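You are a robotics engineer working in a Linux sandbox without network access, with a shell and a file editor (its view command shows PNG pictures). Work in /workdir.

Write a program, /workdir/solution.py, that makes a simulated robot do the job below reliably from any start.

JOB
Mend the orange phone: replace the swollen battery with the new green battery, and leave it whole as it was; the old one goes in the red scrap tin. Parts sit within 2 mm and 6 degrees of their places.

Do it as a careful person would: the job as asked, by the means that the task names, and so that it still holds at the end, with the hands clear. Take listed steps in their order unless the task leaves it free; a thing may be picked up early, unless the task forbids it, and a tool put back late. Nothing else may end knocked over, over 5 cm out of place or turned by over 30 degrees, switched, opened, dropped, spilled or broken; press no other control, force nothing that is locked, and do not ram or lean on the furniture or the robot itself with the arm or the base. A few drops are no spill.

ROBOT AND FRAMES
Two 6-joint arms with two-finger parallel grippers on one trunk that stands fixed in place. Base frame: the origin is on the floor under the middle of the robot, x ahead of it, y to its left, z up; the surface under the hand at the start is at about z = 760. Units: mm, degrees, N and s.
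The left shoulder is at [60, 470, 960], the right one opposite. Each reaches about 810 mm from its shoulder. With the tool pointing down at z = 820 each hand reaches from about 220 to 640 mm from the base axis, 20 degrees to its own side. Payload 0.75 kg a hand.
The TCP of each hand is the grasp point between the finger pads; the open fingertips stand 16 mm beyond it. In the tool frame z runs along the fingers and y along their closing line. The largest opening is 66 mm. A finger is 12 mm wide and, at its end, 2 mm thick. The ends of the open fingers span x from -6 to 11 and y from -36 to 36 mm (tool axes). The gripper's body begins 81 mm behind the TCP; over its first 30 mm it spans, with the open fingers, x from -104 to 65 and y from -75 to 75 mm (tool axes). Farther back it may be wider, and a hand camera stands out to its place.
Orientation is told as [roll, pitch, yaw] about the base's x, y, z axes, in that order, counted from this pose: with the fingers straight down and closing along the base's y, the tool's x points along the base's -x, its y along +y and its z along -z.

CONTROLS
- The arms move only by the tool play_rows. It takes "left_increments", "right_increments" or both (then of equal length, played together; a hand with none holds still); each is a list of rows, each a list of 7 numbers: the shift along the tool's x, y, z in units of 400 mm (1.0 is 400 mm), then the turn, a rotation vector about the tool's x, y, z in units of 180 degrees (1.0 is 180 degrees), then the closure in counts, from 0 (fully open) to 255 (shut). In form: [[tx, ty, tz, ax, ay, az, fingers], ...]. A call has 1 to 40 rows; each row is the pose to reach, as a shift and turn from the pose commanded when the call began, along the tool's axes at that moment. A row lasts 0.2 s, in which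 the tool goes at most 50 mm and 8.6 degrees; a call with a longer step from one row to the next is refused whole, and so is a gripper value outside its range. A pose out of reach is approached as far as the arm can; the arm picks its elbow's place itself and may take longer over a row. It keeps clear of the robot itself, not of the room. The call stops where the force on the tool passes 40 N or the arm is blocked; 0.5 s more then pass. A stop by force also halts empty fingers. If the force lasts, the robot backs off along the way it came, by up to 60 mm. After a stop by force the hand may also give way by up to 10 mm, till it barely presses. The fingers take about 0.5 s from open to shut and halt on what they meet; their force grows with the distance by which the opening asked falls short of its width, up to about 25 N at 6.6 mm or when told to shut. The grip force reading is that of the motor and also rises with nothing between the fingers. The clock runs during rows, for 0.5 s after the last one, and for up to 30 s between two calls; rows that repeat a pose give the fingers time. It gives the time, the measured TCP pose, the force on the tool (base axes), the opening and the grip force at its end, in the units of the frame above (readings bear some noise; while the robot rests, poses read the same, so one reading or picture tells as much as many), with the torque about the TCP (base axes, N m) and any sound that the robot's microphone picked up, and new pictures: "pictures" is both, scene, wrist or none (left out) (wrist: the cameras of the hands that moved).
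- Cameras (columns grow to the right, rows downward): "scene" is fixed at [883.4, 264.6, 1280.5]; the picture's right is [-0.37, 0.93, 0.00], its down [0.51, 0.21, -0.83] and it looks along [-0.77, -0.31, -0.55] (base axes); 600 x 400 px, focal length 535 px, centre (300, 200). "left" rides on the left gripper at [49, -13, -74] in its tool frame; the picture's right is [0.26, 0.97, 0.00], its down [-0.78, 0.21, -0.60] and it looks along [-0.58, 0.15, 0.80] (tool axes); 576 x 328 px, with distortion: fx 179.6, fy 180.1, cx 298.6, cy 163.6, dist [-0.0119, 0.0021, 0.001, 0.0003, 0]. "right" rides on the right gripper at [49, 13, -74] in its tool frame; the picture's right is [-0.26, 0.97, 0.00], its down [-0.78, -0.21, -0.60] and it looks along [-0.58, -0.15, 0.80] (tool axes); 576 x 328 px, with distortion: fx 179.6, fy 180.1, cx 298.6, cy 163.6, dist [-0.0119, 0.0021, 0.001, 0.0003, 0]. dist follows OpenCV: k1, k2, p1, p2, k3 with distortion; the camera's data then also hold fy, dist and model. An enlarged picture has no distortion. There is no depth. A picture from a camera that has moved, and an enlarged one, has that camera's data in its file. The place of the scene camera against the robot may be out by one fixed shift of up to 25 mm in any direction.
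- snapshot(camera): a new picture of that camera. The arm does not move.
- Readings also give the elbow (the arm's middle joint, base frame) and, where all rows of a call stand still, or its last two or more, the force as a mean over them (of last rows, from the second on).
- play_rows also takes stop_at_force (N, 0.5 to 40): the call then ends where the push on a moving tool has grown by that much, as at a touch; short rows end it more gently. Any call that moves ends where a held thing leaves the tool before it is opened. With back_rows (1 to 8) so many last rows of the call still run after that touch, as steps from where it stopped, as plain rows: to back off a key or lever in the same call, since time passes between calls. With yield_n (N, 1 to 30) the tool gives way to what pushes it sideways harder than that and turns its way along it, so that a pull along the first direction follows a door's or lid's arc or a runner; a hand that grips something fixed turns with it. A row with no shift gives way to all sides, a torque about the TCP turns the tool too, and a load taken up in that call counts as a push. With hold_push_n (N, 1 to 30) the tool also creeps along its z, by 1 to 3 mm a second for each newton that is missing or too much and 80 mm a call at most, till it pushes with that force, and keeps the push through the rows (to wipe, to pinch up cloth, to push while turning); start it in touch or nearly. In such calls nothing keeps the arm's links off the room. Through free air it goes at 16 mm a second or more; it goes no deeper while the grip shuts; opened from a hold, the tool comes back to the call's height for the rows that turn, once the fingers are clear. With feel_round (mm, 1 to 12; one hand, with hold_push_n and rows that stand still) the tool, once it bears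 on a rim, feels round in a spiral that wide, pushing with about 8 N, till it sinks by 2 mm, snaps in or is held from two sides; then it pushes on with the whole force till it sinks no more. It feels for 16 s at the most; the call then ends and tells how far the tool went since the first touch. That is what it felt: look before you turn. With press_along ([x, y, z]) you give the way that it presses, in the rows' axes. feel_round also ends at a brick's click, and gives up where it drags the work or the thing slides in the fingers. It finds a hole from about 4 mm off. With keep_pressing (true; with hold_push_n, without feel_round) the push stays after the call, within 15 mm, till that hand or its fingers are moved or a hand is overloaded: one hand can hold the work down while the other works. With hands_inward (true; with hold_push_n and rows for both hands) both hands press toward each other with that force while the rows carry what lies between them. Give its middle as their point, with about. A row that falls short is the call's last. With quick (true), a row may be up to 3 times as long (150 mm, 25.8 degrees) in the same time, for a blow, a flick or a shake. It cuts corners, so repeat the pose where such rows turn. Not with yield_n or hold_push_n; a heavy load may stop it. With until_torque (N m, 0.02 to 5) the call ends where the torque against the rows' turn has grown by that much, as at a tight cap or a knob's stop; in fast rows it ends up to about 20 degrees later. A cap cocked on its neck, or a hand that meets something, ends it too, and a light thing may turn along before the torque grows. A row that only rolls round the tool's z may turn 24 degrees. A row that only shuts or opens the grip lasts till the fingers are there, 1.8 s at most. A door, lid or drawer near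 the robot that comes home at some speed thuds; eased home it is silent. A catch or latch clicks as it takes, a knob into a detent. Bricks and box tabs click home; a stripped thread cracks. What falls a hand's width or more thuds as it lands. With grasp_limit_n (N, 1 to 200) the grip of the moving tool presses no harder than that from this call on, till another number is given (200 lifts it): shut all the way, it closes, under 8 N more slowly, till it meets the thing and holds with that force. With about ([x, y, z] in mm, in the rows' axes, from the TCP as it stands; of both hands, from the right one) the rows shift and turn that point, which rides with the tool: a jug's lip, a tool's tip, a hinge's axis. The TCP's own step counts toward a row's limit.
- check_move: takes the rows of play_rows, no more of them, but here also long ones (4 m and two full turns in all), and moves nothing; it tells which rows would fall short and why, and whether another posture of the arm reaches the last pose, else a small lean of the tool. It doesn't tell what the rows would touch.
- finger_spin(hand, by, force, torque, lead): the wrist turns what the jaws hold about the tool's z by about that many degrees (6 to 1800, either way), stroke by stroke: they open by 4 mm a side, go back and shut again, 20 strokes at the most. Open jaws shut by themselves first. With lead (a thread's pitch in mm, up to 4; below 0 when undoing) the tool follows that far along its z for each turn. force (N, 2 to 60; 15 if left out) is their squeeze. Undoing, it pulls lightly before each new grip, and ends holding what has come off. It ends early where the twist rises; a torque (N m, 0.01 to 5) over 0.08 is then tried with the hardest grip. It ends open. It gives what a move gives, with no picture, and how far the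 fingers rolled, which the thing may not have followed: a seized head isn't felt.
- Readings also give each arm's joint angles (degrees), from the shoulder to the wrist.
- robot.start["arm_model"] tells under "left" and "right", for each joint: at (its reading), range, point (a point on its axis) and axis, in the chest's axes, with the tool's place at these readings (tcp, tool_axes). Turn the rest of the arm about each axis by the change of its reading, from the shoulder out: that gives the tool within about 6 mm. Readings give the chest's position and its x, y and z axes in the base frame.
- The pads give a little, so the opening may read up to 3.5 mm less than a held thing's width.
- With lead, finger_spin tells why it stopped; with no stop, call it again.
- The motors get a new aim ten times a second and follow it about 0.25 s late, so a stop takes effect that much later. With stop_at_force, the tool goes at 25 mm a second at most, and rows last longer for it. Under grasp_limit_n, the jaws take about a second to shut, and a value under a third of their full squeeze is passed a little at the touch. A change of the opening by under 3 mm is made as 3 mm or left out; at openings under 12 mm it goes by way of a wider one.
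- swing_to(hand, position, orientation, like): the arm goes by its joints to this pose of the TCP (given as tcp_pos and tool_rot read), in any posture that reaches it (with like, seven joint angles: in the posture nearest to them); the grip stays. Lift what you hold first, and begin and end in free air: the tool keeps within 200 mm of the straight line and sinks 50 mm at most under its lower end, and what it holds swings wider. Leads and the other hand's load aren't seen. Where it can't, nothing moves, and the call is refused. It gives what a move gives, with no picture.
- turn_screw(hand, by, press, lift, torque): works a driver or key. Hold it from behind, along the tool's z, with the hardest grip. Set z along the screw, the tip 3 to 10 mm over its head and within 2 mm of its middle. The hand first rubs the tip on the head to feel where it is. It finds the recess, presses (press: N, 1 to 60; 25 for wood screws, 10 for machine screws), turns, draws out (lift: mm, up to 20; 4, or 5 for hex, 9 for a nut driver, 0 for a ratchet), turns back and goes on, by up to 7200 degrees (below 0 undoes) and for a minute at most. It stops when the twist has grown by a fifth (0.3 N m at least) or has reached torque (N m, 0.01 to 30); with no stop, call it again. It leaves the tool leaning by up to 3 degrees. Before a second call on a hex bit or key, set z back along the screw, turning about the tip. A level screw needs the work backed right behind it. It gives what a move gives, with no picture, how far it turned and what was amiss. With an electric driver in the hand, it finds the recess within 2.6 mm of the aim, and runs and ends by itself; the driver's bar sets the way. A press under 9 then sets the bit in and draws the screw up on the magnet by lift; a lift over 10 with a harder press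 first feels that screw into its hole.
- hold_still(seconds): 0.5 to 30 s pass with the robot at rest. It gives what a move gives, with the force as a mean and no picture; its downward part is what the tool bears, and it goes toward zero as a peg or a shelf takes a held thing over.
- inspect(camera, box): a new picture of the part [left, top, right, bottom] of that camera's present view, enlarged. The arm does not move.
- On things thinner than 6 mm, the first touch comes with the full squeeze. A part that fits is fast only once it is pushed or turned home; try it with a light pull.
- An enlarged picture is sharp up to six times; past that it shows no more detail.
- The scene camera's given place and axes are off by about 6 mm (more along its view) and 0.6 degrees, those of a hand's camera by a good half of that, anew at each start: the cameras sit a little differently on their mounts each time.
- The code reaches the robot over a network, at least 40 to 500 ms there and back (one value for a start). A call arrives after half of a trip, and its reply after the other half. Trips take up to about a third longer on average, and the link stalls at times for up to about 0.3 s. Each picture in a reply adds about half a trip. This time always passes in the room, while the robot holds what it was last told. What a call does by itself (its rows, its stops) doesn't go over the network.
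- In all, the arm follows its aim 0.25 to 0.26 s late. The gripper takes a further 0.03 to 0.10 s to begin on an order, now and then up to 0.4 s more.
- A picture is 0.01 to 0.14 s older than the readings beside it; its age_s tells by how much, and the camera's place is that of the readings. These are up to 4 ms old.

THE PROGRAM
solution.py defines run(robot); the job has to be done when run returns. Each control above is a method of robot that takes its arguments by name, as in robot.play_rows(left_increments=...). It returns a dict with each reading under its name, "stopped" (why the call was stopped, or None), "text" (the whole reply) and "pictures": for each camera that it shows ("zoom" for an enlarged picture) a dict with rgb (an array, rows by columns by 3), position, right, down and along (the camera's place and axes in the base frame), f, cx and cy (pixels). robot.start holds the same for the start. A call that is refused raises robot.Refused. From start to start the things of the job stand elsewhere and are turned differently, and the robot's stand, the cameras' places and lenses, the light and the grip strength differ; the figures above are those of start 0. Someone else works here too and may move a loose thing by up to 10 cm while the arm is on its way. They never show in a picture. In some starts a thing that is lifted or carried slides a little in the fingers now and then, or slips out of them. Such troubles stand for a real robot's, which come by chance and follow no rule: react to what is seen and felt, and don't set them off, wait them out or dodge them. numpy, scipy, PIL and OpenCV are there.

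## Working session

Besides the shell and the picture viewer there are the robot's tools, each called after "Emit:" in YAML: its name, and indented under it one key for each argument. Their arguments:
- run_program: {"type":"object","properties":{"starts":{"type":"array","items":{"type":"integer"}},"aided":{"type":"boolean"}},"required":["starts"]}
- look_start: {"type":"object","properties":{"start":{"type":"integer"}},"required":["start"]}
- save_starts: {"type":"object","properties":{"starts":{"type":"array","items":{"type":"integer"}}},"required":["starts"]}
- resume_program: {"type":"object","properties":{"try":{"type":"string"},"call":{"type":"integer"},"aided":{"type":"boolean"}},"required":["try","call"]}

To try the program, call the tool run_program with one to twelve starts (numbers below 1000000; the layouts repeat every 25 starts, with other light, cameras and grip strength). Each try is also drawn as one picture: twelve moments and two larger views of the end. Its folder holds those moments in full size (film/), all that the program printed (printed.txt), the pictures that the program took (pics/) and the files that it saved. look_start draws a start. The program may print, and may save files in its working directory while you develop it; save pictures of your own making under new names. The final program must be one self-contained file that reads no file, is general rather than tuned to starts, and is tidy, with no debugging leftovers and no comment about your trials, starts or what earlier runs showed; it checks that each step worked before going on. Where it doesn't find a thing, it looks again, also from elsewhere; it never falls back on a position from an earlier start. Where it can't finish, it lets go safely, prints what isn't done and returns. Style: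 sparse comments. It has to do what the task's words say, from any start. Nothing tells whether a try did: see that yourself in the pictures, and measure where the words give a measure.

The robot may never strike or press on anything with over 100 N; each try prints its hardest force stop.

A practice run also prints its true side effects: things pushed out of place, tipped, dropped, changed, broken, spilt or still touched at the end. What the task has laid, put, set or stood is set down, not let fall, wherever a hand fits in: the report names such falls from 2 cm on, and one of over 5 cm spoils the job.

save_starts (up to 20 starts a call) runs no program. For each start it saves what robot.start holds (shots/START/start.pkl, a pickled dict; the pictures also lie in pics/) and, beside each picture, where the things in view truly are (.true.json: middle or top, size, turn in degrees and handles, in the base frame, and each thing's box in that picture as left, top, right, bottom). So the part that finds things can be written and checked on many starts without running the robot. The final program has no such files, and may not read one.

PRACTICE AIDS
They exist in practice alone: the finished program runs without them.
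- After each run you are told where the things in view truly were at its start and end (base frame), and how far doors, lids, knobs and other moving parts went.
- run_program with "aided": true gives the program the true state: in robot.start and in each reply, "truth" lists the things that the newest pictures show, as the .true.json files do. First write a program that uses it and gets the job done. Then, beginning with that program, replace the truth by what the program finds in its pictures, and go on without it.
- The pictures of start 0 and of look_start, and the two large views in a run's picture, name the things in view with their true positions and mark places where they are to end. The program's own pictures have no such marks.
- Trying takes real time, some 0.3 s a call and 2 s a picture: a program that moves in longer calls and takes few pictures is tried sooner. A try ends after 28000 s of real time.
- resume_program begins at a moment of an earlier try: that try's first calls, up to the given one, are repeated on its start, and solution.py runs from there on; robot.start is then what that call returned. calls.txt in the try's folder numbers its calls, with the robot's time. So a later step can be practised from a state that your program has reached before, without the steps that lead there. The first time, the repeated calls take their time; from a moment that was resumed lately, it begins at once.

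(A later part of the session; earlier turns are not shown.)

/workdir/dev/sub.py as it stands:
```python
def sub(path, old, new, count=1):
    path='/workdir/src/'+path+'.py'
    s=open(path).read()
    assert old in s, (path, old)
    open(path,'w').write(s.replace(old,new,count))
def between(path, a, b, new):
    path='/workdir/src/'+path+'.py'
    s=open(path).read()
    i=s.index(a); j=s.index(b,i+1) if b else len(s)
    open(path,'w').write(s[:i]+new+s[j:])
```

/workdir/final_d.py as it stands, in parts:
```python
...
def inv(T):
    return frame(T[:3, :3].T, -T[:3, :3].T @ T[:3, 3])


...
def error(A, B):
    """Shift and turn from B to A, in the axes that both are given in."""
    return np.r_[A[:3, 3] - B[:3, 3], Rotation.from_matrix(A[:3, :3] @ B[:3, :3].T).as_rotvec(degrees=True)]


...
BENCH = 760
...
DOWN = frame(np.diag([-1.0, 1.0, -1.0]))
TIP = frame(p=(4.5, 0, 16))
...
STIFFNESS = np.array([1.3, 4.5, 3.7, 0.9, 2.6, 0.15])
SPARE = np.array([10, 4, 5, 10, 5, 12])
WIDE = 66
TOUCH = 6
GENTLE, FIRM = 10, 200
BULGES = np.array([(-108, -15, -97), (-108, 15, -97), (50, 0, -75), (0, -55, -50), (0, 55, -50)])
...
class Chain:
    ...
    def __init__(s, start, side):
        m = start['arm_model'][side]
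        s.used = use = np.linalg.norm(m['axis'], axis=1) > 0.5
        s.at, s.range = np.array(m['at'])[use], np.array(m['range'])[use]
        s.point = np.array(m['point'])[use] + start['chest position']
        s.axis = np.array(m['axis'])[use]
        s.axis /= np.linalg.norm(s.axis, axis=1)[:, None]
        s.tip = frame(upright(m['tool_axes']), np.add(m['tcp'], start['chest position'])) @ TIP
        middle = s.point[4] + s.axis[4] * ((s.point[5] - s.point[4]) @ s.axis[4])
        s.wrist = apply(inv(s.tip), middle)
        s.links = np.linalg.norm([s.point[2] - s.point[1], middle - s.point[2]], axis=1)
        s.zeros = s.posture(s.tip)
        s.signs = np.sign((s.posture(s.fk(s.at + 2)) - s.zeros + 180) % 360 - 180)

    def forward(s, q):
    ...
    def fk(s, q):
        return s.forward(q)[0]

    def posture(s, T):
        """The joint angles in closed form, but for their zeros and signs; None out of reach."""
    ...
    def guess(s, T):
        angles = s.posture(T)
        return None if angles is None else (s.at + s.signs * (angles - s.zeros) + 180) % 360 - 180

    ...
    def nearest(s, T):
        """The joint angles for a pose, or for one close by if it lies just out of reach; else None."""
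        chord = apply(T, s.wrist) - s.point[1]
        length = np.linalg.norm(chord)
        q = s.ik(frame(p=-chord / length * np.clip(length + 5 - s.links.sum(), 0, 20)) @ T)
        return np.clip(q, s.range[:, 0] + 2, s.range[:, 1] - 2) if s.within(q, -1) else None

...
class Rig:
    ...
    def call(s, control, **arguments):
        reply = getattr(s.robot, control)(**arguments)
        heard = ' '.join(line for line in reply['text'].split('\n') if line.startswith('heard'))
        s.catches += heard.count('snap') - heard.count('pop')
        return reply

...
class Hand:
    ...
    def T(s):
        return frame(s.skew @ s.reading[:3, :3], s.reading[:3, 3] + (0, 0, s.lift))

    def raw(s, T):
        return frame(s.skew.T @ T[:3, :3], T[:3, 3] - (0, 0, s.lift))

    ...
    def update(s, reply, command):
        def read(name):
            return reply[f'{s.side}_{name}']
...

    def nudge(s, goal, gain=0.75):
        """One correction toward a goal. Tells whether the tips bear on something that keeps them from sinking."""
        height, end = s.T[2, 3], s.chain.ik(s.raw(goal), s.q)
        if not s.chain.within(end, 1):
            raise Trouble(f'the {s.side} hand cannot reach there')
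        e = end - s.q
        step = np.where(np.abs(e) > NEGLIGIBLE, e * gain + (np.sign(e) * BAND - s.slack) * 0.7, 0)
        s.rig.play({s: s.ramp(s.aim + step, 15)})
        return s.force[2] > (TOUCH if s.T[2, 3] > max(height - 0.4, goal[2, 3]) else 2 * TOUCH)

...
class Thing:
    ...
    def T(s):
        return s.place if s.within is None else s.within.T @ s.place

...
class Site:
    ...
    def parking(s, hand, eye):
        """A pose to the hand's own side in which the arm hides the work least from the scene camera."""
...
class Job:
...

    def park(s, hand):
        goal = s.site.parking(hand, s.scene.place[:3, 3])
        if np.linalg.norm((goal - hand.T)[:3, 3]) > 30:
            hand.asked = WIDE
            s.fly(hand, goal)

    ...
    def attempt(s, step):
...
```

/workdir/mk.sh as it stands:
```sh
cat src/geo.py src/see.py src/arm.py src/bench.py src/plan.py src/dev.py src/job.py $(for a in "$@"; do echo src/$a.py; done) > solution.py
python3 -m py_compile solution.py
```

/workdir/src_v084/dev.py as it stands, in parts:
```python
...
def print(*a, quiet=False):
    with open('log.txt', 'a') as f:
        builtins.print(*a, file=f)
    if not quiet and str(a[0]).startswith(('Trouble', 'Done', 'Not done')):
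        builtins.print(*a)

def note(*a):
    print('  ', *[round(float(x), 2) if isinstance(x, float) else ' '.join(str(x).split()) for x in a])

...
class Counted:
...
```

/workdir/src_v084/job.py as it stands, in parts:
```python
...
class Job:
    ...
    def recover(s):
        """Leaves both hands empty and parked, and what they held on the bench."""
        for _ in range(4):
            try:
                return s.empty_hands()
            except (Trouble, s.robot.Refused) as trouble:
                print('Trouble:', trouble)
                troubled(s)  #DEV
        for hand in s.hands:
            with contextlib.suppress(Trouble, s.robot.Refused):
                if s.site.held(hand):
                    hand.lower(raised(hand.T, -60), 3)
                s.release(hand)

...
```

```bash
cd /workdir && python3 - <<'E'
exec(open('/workdir/dev/sub.py').read())
sub('arm','''SPARE = np.array([10, 4, 5, 10, 5, 12])
''','''SPARE = np.array([10, 4, 5, 10, 5, 12])
EASY = np.array([50, 30, 80, 0, 70, 0])
STRAIGHT_ELBOW = 18
''')
sub('arm','''        s.zeros = s.posture(s.tip)
        s.signs = np.sign((s.posture(s.fk(s.at + 2)) - s.zeros + 180) % 360 - 180)
''','''        s.zeros = s.posture(s.fk(EASY))
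        s.signs = np.sign((s.posture(s.fk(EASY + 2)) - s.zeros + 180) % 360 - 180)
''')
sub('arm','(s.at + s.signs * (angles - s.zeros) + 180)','(EASY + s.signs * (angles - s.zeros) + 180)')
sub('arm','''    def nudge(s, goal, gain=0.75):''','''    def bend_elbow(s):
        """Moves by the joints, since rows leave open which way a straight elbow bends."""
        q, like = s.q + (0, -22, 30, 0, -8, 0), np.zeros(len(s.chain.used))
        like[s.chain.used] = q
        tcp = s.chain.fk(q) @ inv(DOWN @ TIP)
        turn = Rotation.from_matrix(tcp[:3, :3]).as_euler('xyz', degrees=True)
        reply = s.rig.call('swing_to', hand=s.side, position=tcp[:3, 3].tolist(), orientation=turn.tolist(), like=like.tolist())
        s.update(reply, None if reply['stopped'] else s.chain.fk(q))
        note('swung', q, s.q, reply['text'])  #DEV

    def nudge(s, goal, gain=0.75):''')
sub('job','''    def park(s, hand):
''','''    def park(s, hand):
        if hand.q[2] < STRAIGHT_ELBOW and hand.T[2, 3] > BENCH + 60:
            hand.bend_elbow()
''')
E
sed -n 1,60p src/dev.py; cat src/x16.py
cat > src/x19.py <<'E'


def run(robot):
    robot = Counted(robot)
    job = Job(robot)
    for hand in job.hands:
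        job.park(hand)
        print(hand.side, 'parked: lag', np.round(error(hand.reading, hand.command), 1), 'aim-q', np.round(hand.aim - hand.q, 2))
    job.attempt(job.get_ready)
    for hand in job.hands:
        print(hand.side, 'ready: lag', np.round(error(hand.reading, hand.command), 1), 'aim-q', np.round(hand.aim - hand.q, 2))
E
sh mk.sh x19
```

```text
import pickle, glob, os
np.set_printoptions(suppress=True, precision=1, linewidth=200)
MOVES = []
VERBOSE = [False]

import builtins
def print(*a, quiet=False):
    with open('log.txt', 'a') as f:
        builtins.print(*a, file=f)
    if not quiet and str(a[0]).startswith(('Trouble', 'Done', 'Not done')):
        builtins.print(*a)

def note(*a):
    print('  ', *[round(float(x), 2) if isinstance(x, float) else ' '.join(str(x).split()) for x in a])

def rel(T):
    return np.r_[T[:3, 3], Rotation.from_matrix(T[:3, :3]).as_euler('xyz', degrees=True)]

def reltip(T):
    return rel(T @ DOWN)

def log(rig, part, reply):
    extra = [l for l in reply['text'].split('\n') if not l.startswith(('left_', 'right_', 'time_s', 'chest', 'stops so')) and 'joints allow' not in l]
    for h in part:
        MOVES.append((h.side, h.q.copy(), h.aim.copy(), h.force.copy(), len(part[h])))
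        if VERBOSE[0] or extra:
            print(f"#{rig.robot.n} t{reply['time_s']} {h.side} at", h.T[:3, 3], 'lag', error(h.T, h.command)[:3], 'F', h.force, 'q', h.q, 'aim', h.aim - h.q, 'open', h.opening, extra or '')

SHORT = {'orange phone': 'phone', 'orange battery door': 'door', 'swollen battery': 'old', 'new green battery': 'new', 'red scrap tin': 'tin', 'battery rest': 'rest'}

class Counted:
    def __init__(s, robot, n=0):
        s._r, s.n, s.start, s.Refused = robot, n, robot.start, robot.Refused
        s.truth = {}
        s.keep(robot.start)
    def keep(s, r):
        s.t = r.get('time_s', getattr(s, 't', 0))
        for t in r.get('truth', []):
            if t['name'] in SHORT and 'centre' in t:
                s.truth[SHORT[t['name']]] = t
        s.seen = [SHORT[t['name']] for t in r.get('truth', []) if t['name'] in SHORT and 'centre' in t]
    def __getattr__(s, k):
        f = getattr(s._r, k)
        def g(*a, **kw):
            s.n += 1
            r = f(*a, **kw)
            s.keep(r)
            return r
        return g
    def show(s, *names):
        print('   truth:', ' | '.join(f"{n} {[int(x) for x in t['centre']]} y{t['yaw'] + 90:.0f} t{t['tilt']}" for n, t in s.truth.items() if n in (names or ('phone', 'door', 'old', 'new'))))
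    def true(s, name):
        t = s.truth[name]
        T = pose(*t['centre'][:2], t['foot_top_z'][0], yaw=t['yaw'] + 90)
        return T @ pose(15) if name == 'door' else T

class Saver(pickle.Pickler):
    def persistent_id(s, o):
        if isinstance(o, Kind):


def run(robot):
    robot = Counted(robot)
    job = Job(robot)
    def calibrate(hand):
        views = []
        for T in job.site.backdrops(hand)[:4]:
            job.fly(hand, T)
            note('stand', reltip(T))
            hand.calibrate([])
            hand.calibrate(views)
    job.calibrate = calibrate
    job.get_ready()
    print('Done.')
```

Emit:
run_program:
  starts: [240,15]
  aided: true

```text
start 240: the program crashed; ended at 0 s after 0 calls; force stops 0; side effects: none; picture: runs/092_start240/film.png
truly, at the start (base frame, mm): orange phone middle [348.0, 165.0, 767.0], turned -75.0 degrees; new green battery middle [305.0, 15.0, 779.0], turned -112.0 degrees; orange battery door middle [334.0, 161.0, 772.0], turned -75.0 degrees; red scrap tin top [388.0, 311.0, 764.0], turned -89.0 degrees; battery rest middle [305.0, 15.0, 768.0], turned -112.0 degrees; red scrap tin middle [388.0, 311.0, 771.0], turned -89.0 degrees; flat screwdriver middle [562.0, -24.0, 765.0], turned 4.0 degrees; star screwdriver middle [562.0, -52.0, 765.0], turned 1.0 degrees; cross-head screwdriver middle [562.0, -80.0, 765.0], turned -2.0 degrees; plastic pry tool middle [560.0, 15.0, 762.0], turned 2.0 degrees; scrap circuit board middle [557.0, 317.0, 765.0], turned -87.0 degrees; cleaning brush middle [570.0, -145.0, 768.0], turned 0.0 degrees; scrap tray middle [560.0, 260.0, 775.0], turned -87.0 degrees; scrap circuit board middle [560.0, 261.0, 765.0], turned -87.0 degrees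; scrap circuit board middle [563.0, 205.0, 765.0], turned -87.0 degrees; small steel dish middle [600.0, -225.0, 774.0], turned -90.0 degrees
truly, at the end (base frame, mm): orange phone middle [348.0, 165.0, 767.0], turned -75.0 degrees; new green battery middle [305.0, 15.0, 779.0], turned -112.0 degrees; orange battery door middle [334.0, 161.0, 772.0], turned -75.0 degrees; red scrap tin top [388.0, 311.0, 764.0], turned -89.0 degrees; battery rest middle [305.0, 15.0, 768.0], turned -112.0 degrees; red scrap tin middle [388.0, 311.0, 771.0], turned -89.0 degrees; flat screwdriver middle [562.0, -24.0, 765.0], turned 4.0 degrees; star screwdriver middle [562.0, -52.0, 765.0], turned 1.0 degrees; cross-head screwdriver middle [562.0, -80.0, 765.0], turned -2.0 degrees; plastic pry tool middle [560.0, 15.0, 762.0], turned 2.0 degrees; scrap circuit board middle [557.0, 317.0, 765.0], turned -87.0 degrees; cleaning brush middle [570.0, -145.0, 768.0], turned 0.0 degrees; scrap tray middle [560.0, 260.0, 775.0], turned -87.0 degrees; scrap circuit board middle [560.0, 261.0, 765.0], turned -87.0 degrees; scrap circuit board middle [563.0, 205.0, 765.0], turned -87.0 degrees; small steel dish middle [600.0, -225.0, 774.0], turned -90.0 degrees
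Traceback (most recent call last):
  File "solution.py", line 1772, in run
    job.park(hand)
    ~~~~~~~~^^^^^^
  File "solution.py", line 1346, in park
    goal = s.site.parking(hand, s.scene.place[:3, 3])
  File "solution.py", line 1069, in parking
    options.append((hidden + s.bench.past_ends(T, 70) / 10 + np.linalg.norm((x - 300, y - 280, z - 960)) / 200, T))
                             ^^^^^^^^^^^^^^^^^
AttributeError: 'NoneType' object has no attribute 'past_ends'

start 15: the program crashed; ended at 0 s after 0 calls; force stops 0; side effects: none; picture: runs/092_start15/film.png
truly, at the start (base frame, mm): orange phone middle [348.0, 165.0, 767.0], turned -75.0 degrees; new green battery middle [305.0, 15.0, 779.0], turned -112.0 degrees; orange battery door middle [334.0, 161.0, 772.0], turned -75.0 degrees; red scrap tin top [388.0, 311.0, 764.0], turned -89.0 degrees; battery rest middle [305.0, 15.0, 768.0], turned -112.0 degrees; red scrap tin middle [388.0, 311.0, 771.0], turned -89.0 degrees; scrap circuit board middle [557.0, 317.0, 765.0], turned -87.0 degrees; scrap tray middle [560.0, 260.0, 775.0], turned -87.0 degrees; scrap circuit board middle [560.0, 261.0, 765.0], turned -87.0 degrees; flat screwdriver middle [562.0, -24.0, 765.0], turned 4.0 degrees; star screwdriver middle [562.0, -52.0, 765.0], turned 1.0 degrees; scrap circuit board middle [563.0, 205.0, 765.0], turned -87.0 degrees; cross-head screwdriver middle [562.0, -80.0, 765.0], turned -2.0 degrees; plastic pry tool middle [560.0, 15.0, 762.0], turned 2.0 degrees; cleaning brush middle [570.0, -145.0, 768.0], turned 0.0 degrees
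truly, at the end (base frame, mm): orange phone middle [348.0, 165.0, 767.0], turned -75.0 degrees; new green battery middle [305.0, 15.0, 779.0], turned -112.0 degrees; orange battery door middle [334.0, 161.0, 772.0], turned -75.0 degrees; red scrap tin top [388.0, 311.0, 764.0], turned -89.0 degrees; battery rest middle [305.0, 15.0, 768.0], turned -112.0 degrees; red scrap tin middle [388.0, 311.0, 771.0], turned -89.0 degrees; scrap circuit board middle [557.0, 317.0, 765.0], turned -87.0 degrees; scrap tray middle [560.0, 260.0, 775.0], turned -87.0 degrees; scrap circuit board middle [560.0, 261.0, 765.0], turned -87.0 degrees; flat screwdriver middle [562.0, -24.0, 765.0], turned 4.0 degrees; star screwdriver middle [562.0, -52.0, 765.0], turned 1.0 degrees; scrap circuit board middle [563.0, 205.0, 765.0], turned -87.0 degrees; cross-head screwdriver middle [562.0, -80.0, 765.0], turned -2.0 degrees; plastic pry tool middle [560.0, 15.0, 762.0], turned 2.0 degrees; cleaning brush middle [570.0, -145.0, 768.0], turned 0.0 degrees
Traceback (most recent call last):
  File "solution.py", line 1772, in run
    job.park(hand)
    ~~~~~~~~^^^^^^
  File "solution.py", line 1346, in park
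    goal = s.site.parking(hand, s.scene.place[:3, 3])
  File "solution.py", line 1069, in parking
    options.append((hidden + s.bench.past_ends(T, 70) / 10 + np.linalg.norm((x - 300, y - 280, z - 960)) / 200, T))
                             ^^^^^^^^^^^^^^^^^
AttributeError: 'NoneType' object has no attribute 'past_ends'
```

```bash
cd /workdir && sed -i 's/except (Trouble, s.robot.Refused) as trouble:/except Exception as trouble:/' src/job.py && grep -n "Refused\|except Exception" src/job.py
cat > src/x19.py <<'E'


def run(robot):
    robot = Counted(robot)
    job = Job(robot)
    park = job.park
    def parked(hand):
        park(hand)
        print(hand.side, 'parked: lag', np.round(error(hand.reading, hand.command), 1), 'aim-q', np.round(hand.aim - hand.q, 2))
    job.park = parked
    job.attempt(job.get_ready)
E
sh mk.sh x19
```

```text
445:            except Exception as trouble:
449:            with contextlib.suppress(Trouble, s.robot.Refused):
555:            except Exception as trouble:
```

Emit:
run_program:
  starts: [240]
  aided: true

```text
start 240: the program ran to its end; ended at 38 s after 19 calls; force stops 0; side effects: none; picture: runs/093_start240/film.png
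truly, at the start (base frame, mm): orange phone middle [348.0, 165.0, 767.0], turned -75.0 degrees; new green battery middle [305.0, 15.0, 779.0], turned -112.0 degrees; orange battery door middle [334.0, 161.0, 772.0], turned -75.0 degrees; red scrap tin top [388.0, 311.0, 764.0], turned -89.0 degrees; battery rest middle [305.0, 15.0, 768.0], turned -112.0 degrees; red scrap tin middle [388.0, 311.0, 771.0], turned -89.0 degrees; flat screwdriver middle [562.0, -24.0, 765.0], turned 4.0 degrees; star screwdriver middle [562.0, -52.0, 765.0], turned 1.0 degrees; cross-head screwdriver middle [562.0, -80.0, 765.0], turned -2.0 degrees; plastic pry tool middle [560.0, 15.0, 762.0], turned 2.0 degrees; scrap circuit board middle [557.0, 317.0, 765.0], turned -87.0 degrees; cleaning brush middle [570.0, -145.0, 768.0], turned 0.0 degrees; scrap tray middle [560.0, 260.0, 775.0], turned -87.0 degrees; scrap circuit board middle [560.0, 261.0, 765.0], turned -87.0 degrees; scrap circuit board middle [563.0, 205.0, 765.0], turned -87.0 degrees; small steel dish middle [600.0, -225.0, 774.0], turned -90.0 degrees
truly, at the end (base frame, mm): orange phone middle [348.0, 165.0, 767.0], turned -75.0 degrees; new green battery middle [305.0, 15.0, 779.0], turned -112.0 degrees; orange battery door middle [334.0, 161.0, 772.0], turned -75.0 degrees; red scrap tin top [388.0, 311.0, 764.0], turned -89.0 degrees; red scrap tin middle [388.0, 311.0, 771.0], turned -89.0 degrees; battery rest middle [305.0, 15.0, 768.0], turned -112.0 degrees; scrap circuit board middle [557.0, 317.0, 765.0], turned -87.0 degrees; scrap tray middle [560.0, 260.0, 775.0], turned -87.0 degrees; scrap circuit board middle [560.0, 261.0, 765.0], turned -87.0 degrees; cleaning brush middle [570.0,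 -145.0, 768.0], turned 0.0 degrees; scrap circuit board middle [563.0, 205.0, 765.0], turned -87.0 degrees; small steel dish middle [600.0, -225.0, 774.0], turned -90.0 degrees; black test lead plug middle [545.0, -424.0, 797.0], turned -90.0 degrees; black test lead middle [610.0, -332.0, 765.0]; plastic pry tool middle [560.0, 15.0, 762.0], turned 2.0 degrees; multimeter dial middle [598.0, -440.0, 794.0], turned to 0.0 degrees (shut 0.0, open 100.0)
truly, parts that move: multimeter dial turns from 0 (shut) to 100 (open) degrees: 0 at the start, 0 to 0 on the way, 0 at the end
Trouble: stopped in row 22 (right hand): the arm was blocked; the commanded pose is now the measured one
```

```bash
cd /workdir && cat $(ls -d runs/*start240 | tail -1)/log.txt | cut -c1-1200
```

```text
left parked: lag [ 1.2  1.5 -0.5  0.3 -0.1  0.2] aim-q [ 0.1 -0.1  0.   0.3 -0.  -0.1]
   swung [ 59. 38.9 40.3 0.1 103.3 58.8] [ 59. 61.3 1.9 0.1 124.9 58.8] time_s: 4.7 left_tcp_pos: [303.8, 281.2, 980.1] left_tool_rot: [-0.4, -0.8, 0.2] left_ft_force: [1.9, -1.3, 1.0] left_torque: [-0.03, 0.04, 0.01] left_opening: 66.0 left_finger_force: 0.2 left_joint angles: [37.8, -7.9, 0.0, 114.4, -0.1, 72.6, 38.0] left_elbow: [73.8, 458.9, 1265.1] right_tcp_pos: [333.6, -14.4, 989.4] right_tool_rot: [-6.9, 4.2, 0.0] right_ft_force: [1.6, -0.5, -1.6] right_torque: [0.06, -0.02, 0.01] right_opening: 66.0 right_finger_force: 0.2 right_joint angles: [59.0, 61.3, 0.0, 2.0, 0.1, 124.9, 58.8] right_elbow: [210.1, -219.9, 1052.0] chest position: [0.1, 0.0, 959.9] chest axes: [[1.0, 0.0, 0.0], [0.0, 1.0, 0.0], [0.0, 0.0, 1.0]]
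#3 t10.3 right at [340.9 -30.2 979.3] lag [0. 0. 0.] F [0.9 3.1 0. ] q [ 56.9  60.8   1.8   0.3 126.2  57.1] aim [0. 0. 0. 0. 0. 0.] open 66.0 ['stopped in row 22 (right hand): the arm was blocked; the commanded pose is now the measured one']
Trouble: stopped in row 22 (right hand): the arm was blocked; the commanded pose is now the measured one
   at call 3 [('left', array([299.4, 281.1, 964. ]), 66.0, array([0.6, 0. , 0.2])), ('right', array([340.9, -30.2, 979.3]), 66.0, array([0.9, 3.1, 0. ]))]
   truth: phone [348, 165, 767] y15 t0 | new [305, 15, 779] y-22 t0 | door [334, 161, 772] y15 t0
left parked: lag [0. 0. 0. 0. 0. 0.] aim-q [0. 0. 0. 0. 0. 0.]
   swung [ 56.9 38.8 31.8 0.3 118.2 57.1] [ 56.9 40.1 32. 0.2 117.8 56.9] time_s: 11.7 left_tcp_pos: [303.7, 281.2, 980.1] left_tool_rot: [-0.4, -0.8, 0.2] left_ft_force: [0.5, -0.6, -0.2] left_torque: [0.0, 0.05, -0.01] left_opening: 66.0 left_finger_force: 0.1 left_joint angles: [37.8, -7.9, 0.0, 114.4, -0.1, 72.6, 38.0] left_elbow: [73.8, 458.9, 1265.1] right_tcp_pos: [327.1, -59.4, 1047.0] right_tool_rot: [-8.2, 5.5, -0.4] right_ft_force: [-1.3, -1.2, -0.4] right_torque: [0.09, -0.05, 0.04] right_opening: 66.0 right_finger_force: 0.0 right_joint angles: [56.9, 40.0, 0.0, 32.0, 0.2, 117.8, 57.0] right_elbow: [190.0, -269.9, 1151.1] chest position: [0.1, 0.0, 959.9] chest axes: [[1.0, 0.0, 0.0], [0.0, 1.0, 0.0], [0.0, 0.0, 1.0]] stops so far: 1
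right parked: lag [-1.4  0.4 -8.3 -1.1  1.1 -0. ] aim-q [-0.2 -1.4 -0.  -0.1 -0.2 -0.2]
left parked: lag [0.1 0.  0.  0.  0.  0. ] aim-q [ 0. -0.  0. -0. -0.  0.]
right parked: lag [-1.4  0.4 -8.3 -1.1  1.1 -0. ] aim-q [-0.2 -1.4 -0.  -0.1 -0.2 -0.2]
   left calibration [ 1.7 2.1 -2.4 0.1 -0.2 -0.1] 1.0
left parked: lag [ 1.7 -3.2 -1.5 -0.1 -0.1 -0.2] aim-q [-0.3 -0.6  0.4 -0.   0.3 -0. ]
   right calibration [ 1.8 1.1 -0.3 0. 0.2 0. ] 1.0
right parked: lag [-1.9  1.7 -7.5 -1.   0.8 -0.1] aim-q [-0.5 -1.3  0.   0.1 -0.1 -0.6]
   #15 left wide phone at [343.6 161.9 762.4 -1.4 2.2 19.5] tip [-5.7 27.9 60.2 1.6 -2.1 -4.5] [[0.84, 0.82]]
   #16 left zoom phone at [343.5 161.6 762.6 -3. 2.8 19.4] tip [-6.2 26.4 60.8 3.2 -2.6 -4.5] 0.94
   left skew [ 3.7 -1.7 -0.1] lift -1.35
left parked: lag [ 2.2 -1.6 -2.3  0.2  0.2  0. ] aim-q [-0.1 -0.8  0.4  0.1  0.2 -0.1]
   #18 scene phone MOVED to [329.5 189.5 760. 0. 0. 15.1] from [345.2 165.6 760. 0. 0. 19.4] 0
   shift [ 15.7 -23.9 0. ]
   #19 scene phone MOVED to [345.2 165.6 760. 0. 0. 15.2] from [329.5 189.5 760. 0. 0. 15.1] 0
   #19 scene new MOVED to [301.9 12.4 776. 0. 0. -22. ] from [286.3 36.4 776. 0. 0. -21.8] 0
   #19 scene tin MOVED to [387.4 312.5 760. 0. 0. -88.9] from [371.7 336.5 760. 0. 0. -88.9] 0
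left parked: lag [ 2.2 -1.6 -2.3  0.2  0.2  0. ] aim-q [-0.1 -0.8  0.4  0.1  0.2 -0.1]
right parked: lag [-1.9  1.7 -7.5 -1.   0.8 -0.1] aim-q [-0.5 -1.3  0.   0.1 -0.1 -0.6]
```

```bash
cd /workdir && python3 - <<'E'
exec(open('/workdir/dev/sub.py').read())
sub('arm','''    def bend_elbow(s):
        """Moves by the joints, since rows leave open which way a straight elbow bends."""
        q, like = s.q + (0, -22, 30, 0, -8, 0), np.zeros(len(s.chain.used))
''','''    def swing(s, goal):
        """Moves by the joints; rows leave open which way a straight elbow bends."""
        q, like = s.chain.nearest(s.raw(goal)), np.zeros(len(s.chain.used))
''')
sub('job','''        if hand.q[2] < STRAIGHT_ELBOW and hand.T[2, 3] > BENCH + 60:
            hand.bend_elbow()
        goal = s.site.parking(hand, s.scene.place[:3, 3])
''','''        goal = s.site.parking(hand, s.scene.place[:3, 3])
        for _ in range(3):
            if hand.q[2] < STRAIGHT_ELBOW and hand.T[2, 3] > BENCH + 90:
                hand.swing(goal)
''')
sub('x19',"'aim-q'","'goal', np.round(error(hand.T, job.site.parking(hand, job.scene.place[:3, 3])), 1), 'aim-q'")
E
sh mk.sh x19
```

```text
(no output)
```

Emit:
run_program:
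  starts: [240]
  aided: true

```text
start 240: the program ran to its end; ended at 165 s after 66 calls; force stops 0; side effects: none; picture: runs/094_start240/film.png
truly, at the start (base frame, mm): orange phone middle [348.0, 165.0, 767.0], turned -75.0 degrees; new green battery middle [305.0, 15.0, 779.0], turned -112.0 degrees; orange battery door middle [334.0, 161.0, 772.0], turned -75.0 degrees; red scrap tin top [388.0, 311.0, 764.0], turned -89.0 degrees; battery rest middle [305.0, 15.0, 768.0], turned -112.0 degrees; red scrap tin middle [388.0, 311.0, 771.0], turned -89.0 degrees; flat screwdriver middle [562.0, -24.0, 765.0], turned 4.0 degrees; star screwdriver middle [562.0, -52.0, 765.0], turned 1.0 degrees; cross-head screwdriver middle [562.0, -80.0, 765.0], turned -2.0 degrees; plastic pry tool middle [560.0, 15.0, 762.0], turned 2.0 degrees; scrap circuit board middle [557.0, 317.0, 765.0], turned -87.0 degrees; cleaning brush middle [570.0, -145.0, 768.0], turned 0.0 degrees; scrap tray middle [560.0, 260.0, 775.0], turned -87.0 degrees; scrap circuit board middle [560.0, 261.0, 765.0], turned -87.0 degrees; scrap circuit board middle [563.0, 205.0, 765.0], turned -87.0 degrees; small steel dish middle [600.0, -225.0, 774.0], turned -90.0 degrees
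truly, at the end (base frame, mm): orange phone middle [348.0, 165.0, 767.0], turned -75.0 degrees; new green battery middle [305.0, 15.0, 779.0], turned -112.0 degrees; orange battery door middle [334.0, 161.0, 772.0], turned -75.0 degrees; red scrap tin top [388.0, 311.0, 764.0], turned -89.0 degrees; red scrap tin middle [388.0, 311.0, 771.0], turned -89.0 degrees; battery rest middle [305.0, 15.0, 768.0], turned -112.0 degrees; scrap circuit board middle [557.0, 317.0, 765.0], turned -87.0 degrees; scrap tray middle [560.0, 260.0, 775.0], turned -87.0 degrees; scrap circuit board middle [560.0, 261.0, 765.0], turned -87.0 degrees; cleaning brush middle [570.0, -145.0, 768.0], turned 0.0 degrees; scrap circuit board middle [563.0, 205.0, 765.0], turned -87.0 degrees; small steel dish middle [600.0, -225.0, 774.0], turned -90.0 degrees; black test lead plug middle [545.0, -424.0, 797.0], turned -90.0 degrees; black test lead middle [610.0, -332.0, 765.0]; plastic pry tool middle [560.0, 15.0, 762.0], turned 2.0 degrees; multimeter dial middle [598.0, -440.0, 794.0], turned to 0.0 degrees (shut 0.0, open 100.0)
truly, parts that move: multimeter dial turns from 0 (shut) to 100 (open) degrees: 0 at the start, 0 to 0 on the way, 0 at the end
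Trouble: stopped in row 26 (right hand): the arm was blocked; the commanded pose is now the measured one
Trouble: stopped in row 26 (right hand): the arm was blocked; the commanded pose is now the measured one
Trouble: stopped in row 26 (right hand): the arm was blocked; the commanded pose is now the measured one
Trouble: stopped in row 26 (right hand): the arm was blocked; the commanded pose is now the measured one
Trouble: stopped in row 26 (right hand): the arm was blocked; the commanded pose is now the measured one
Trouble: stopped in row 26 (right hand): the arm was blocked; the commanded pose is now the measured one
Trouble: stopped in row 26 (right hand): the arm was blocked; the commanded pose is now the measured one
Trouble: stopped in row 26 (right hand): the arm was blocked; the commanded pose is now the measured one
Trouble: stopped in row 26 (right hand): the arm was blocked; the commanded pose is now the measured one
Trouble: stopped in row 26 (right hand): the arm was blocked; the commanded pose is now the measured one
Trouble: stopped in row 26 (right hand): the arm was blocked; the commanded pose is now the measured one
Trouble: stopped in row 26 (right hand): the arm was blocked; the commanded pose is now the measured one
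```

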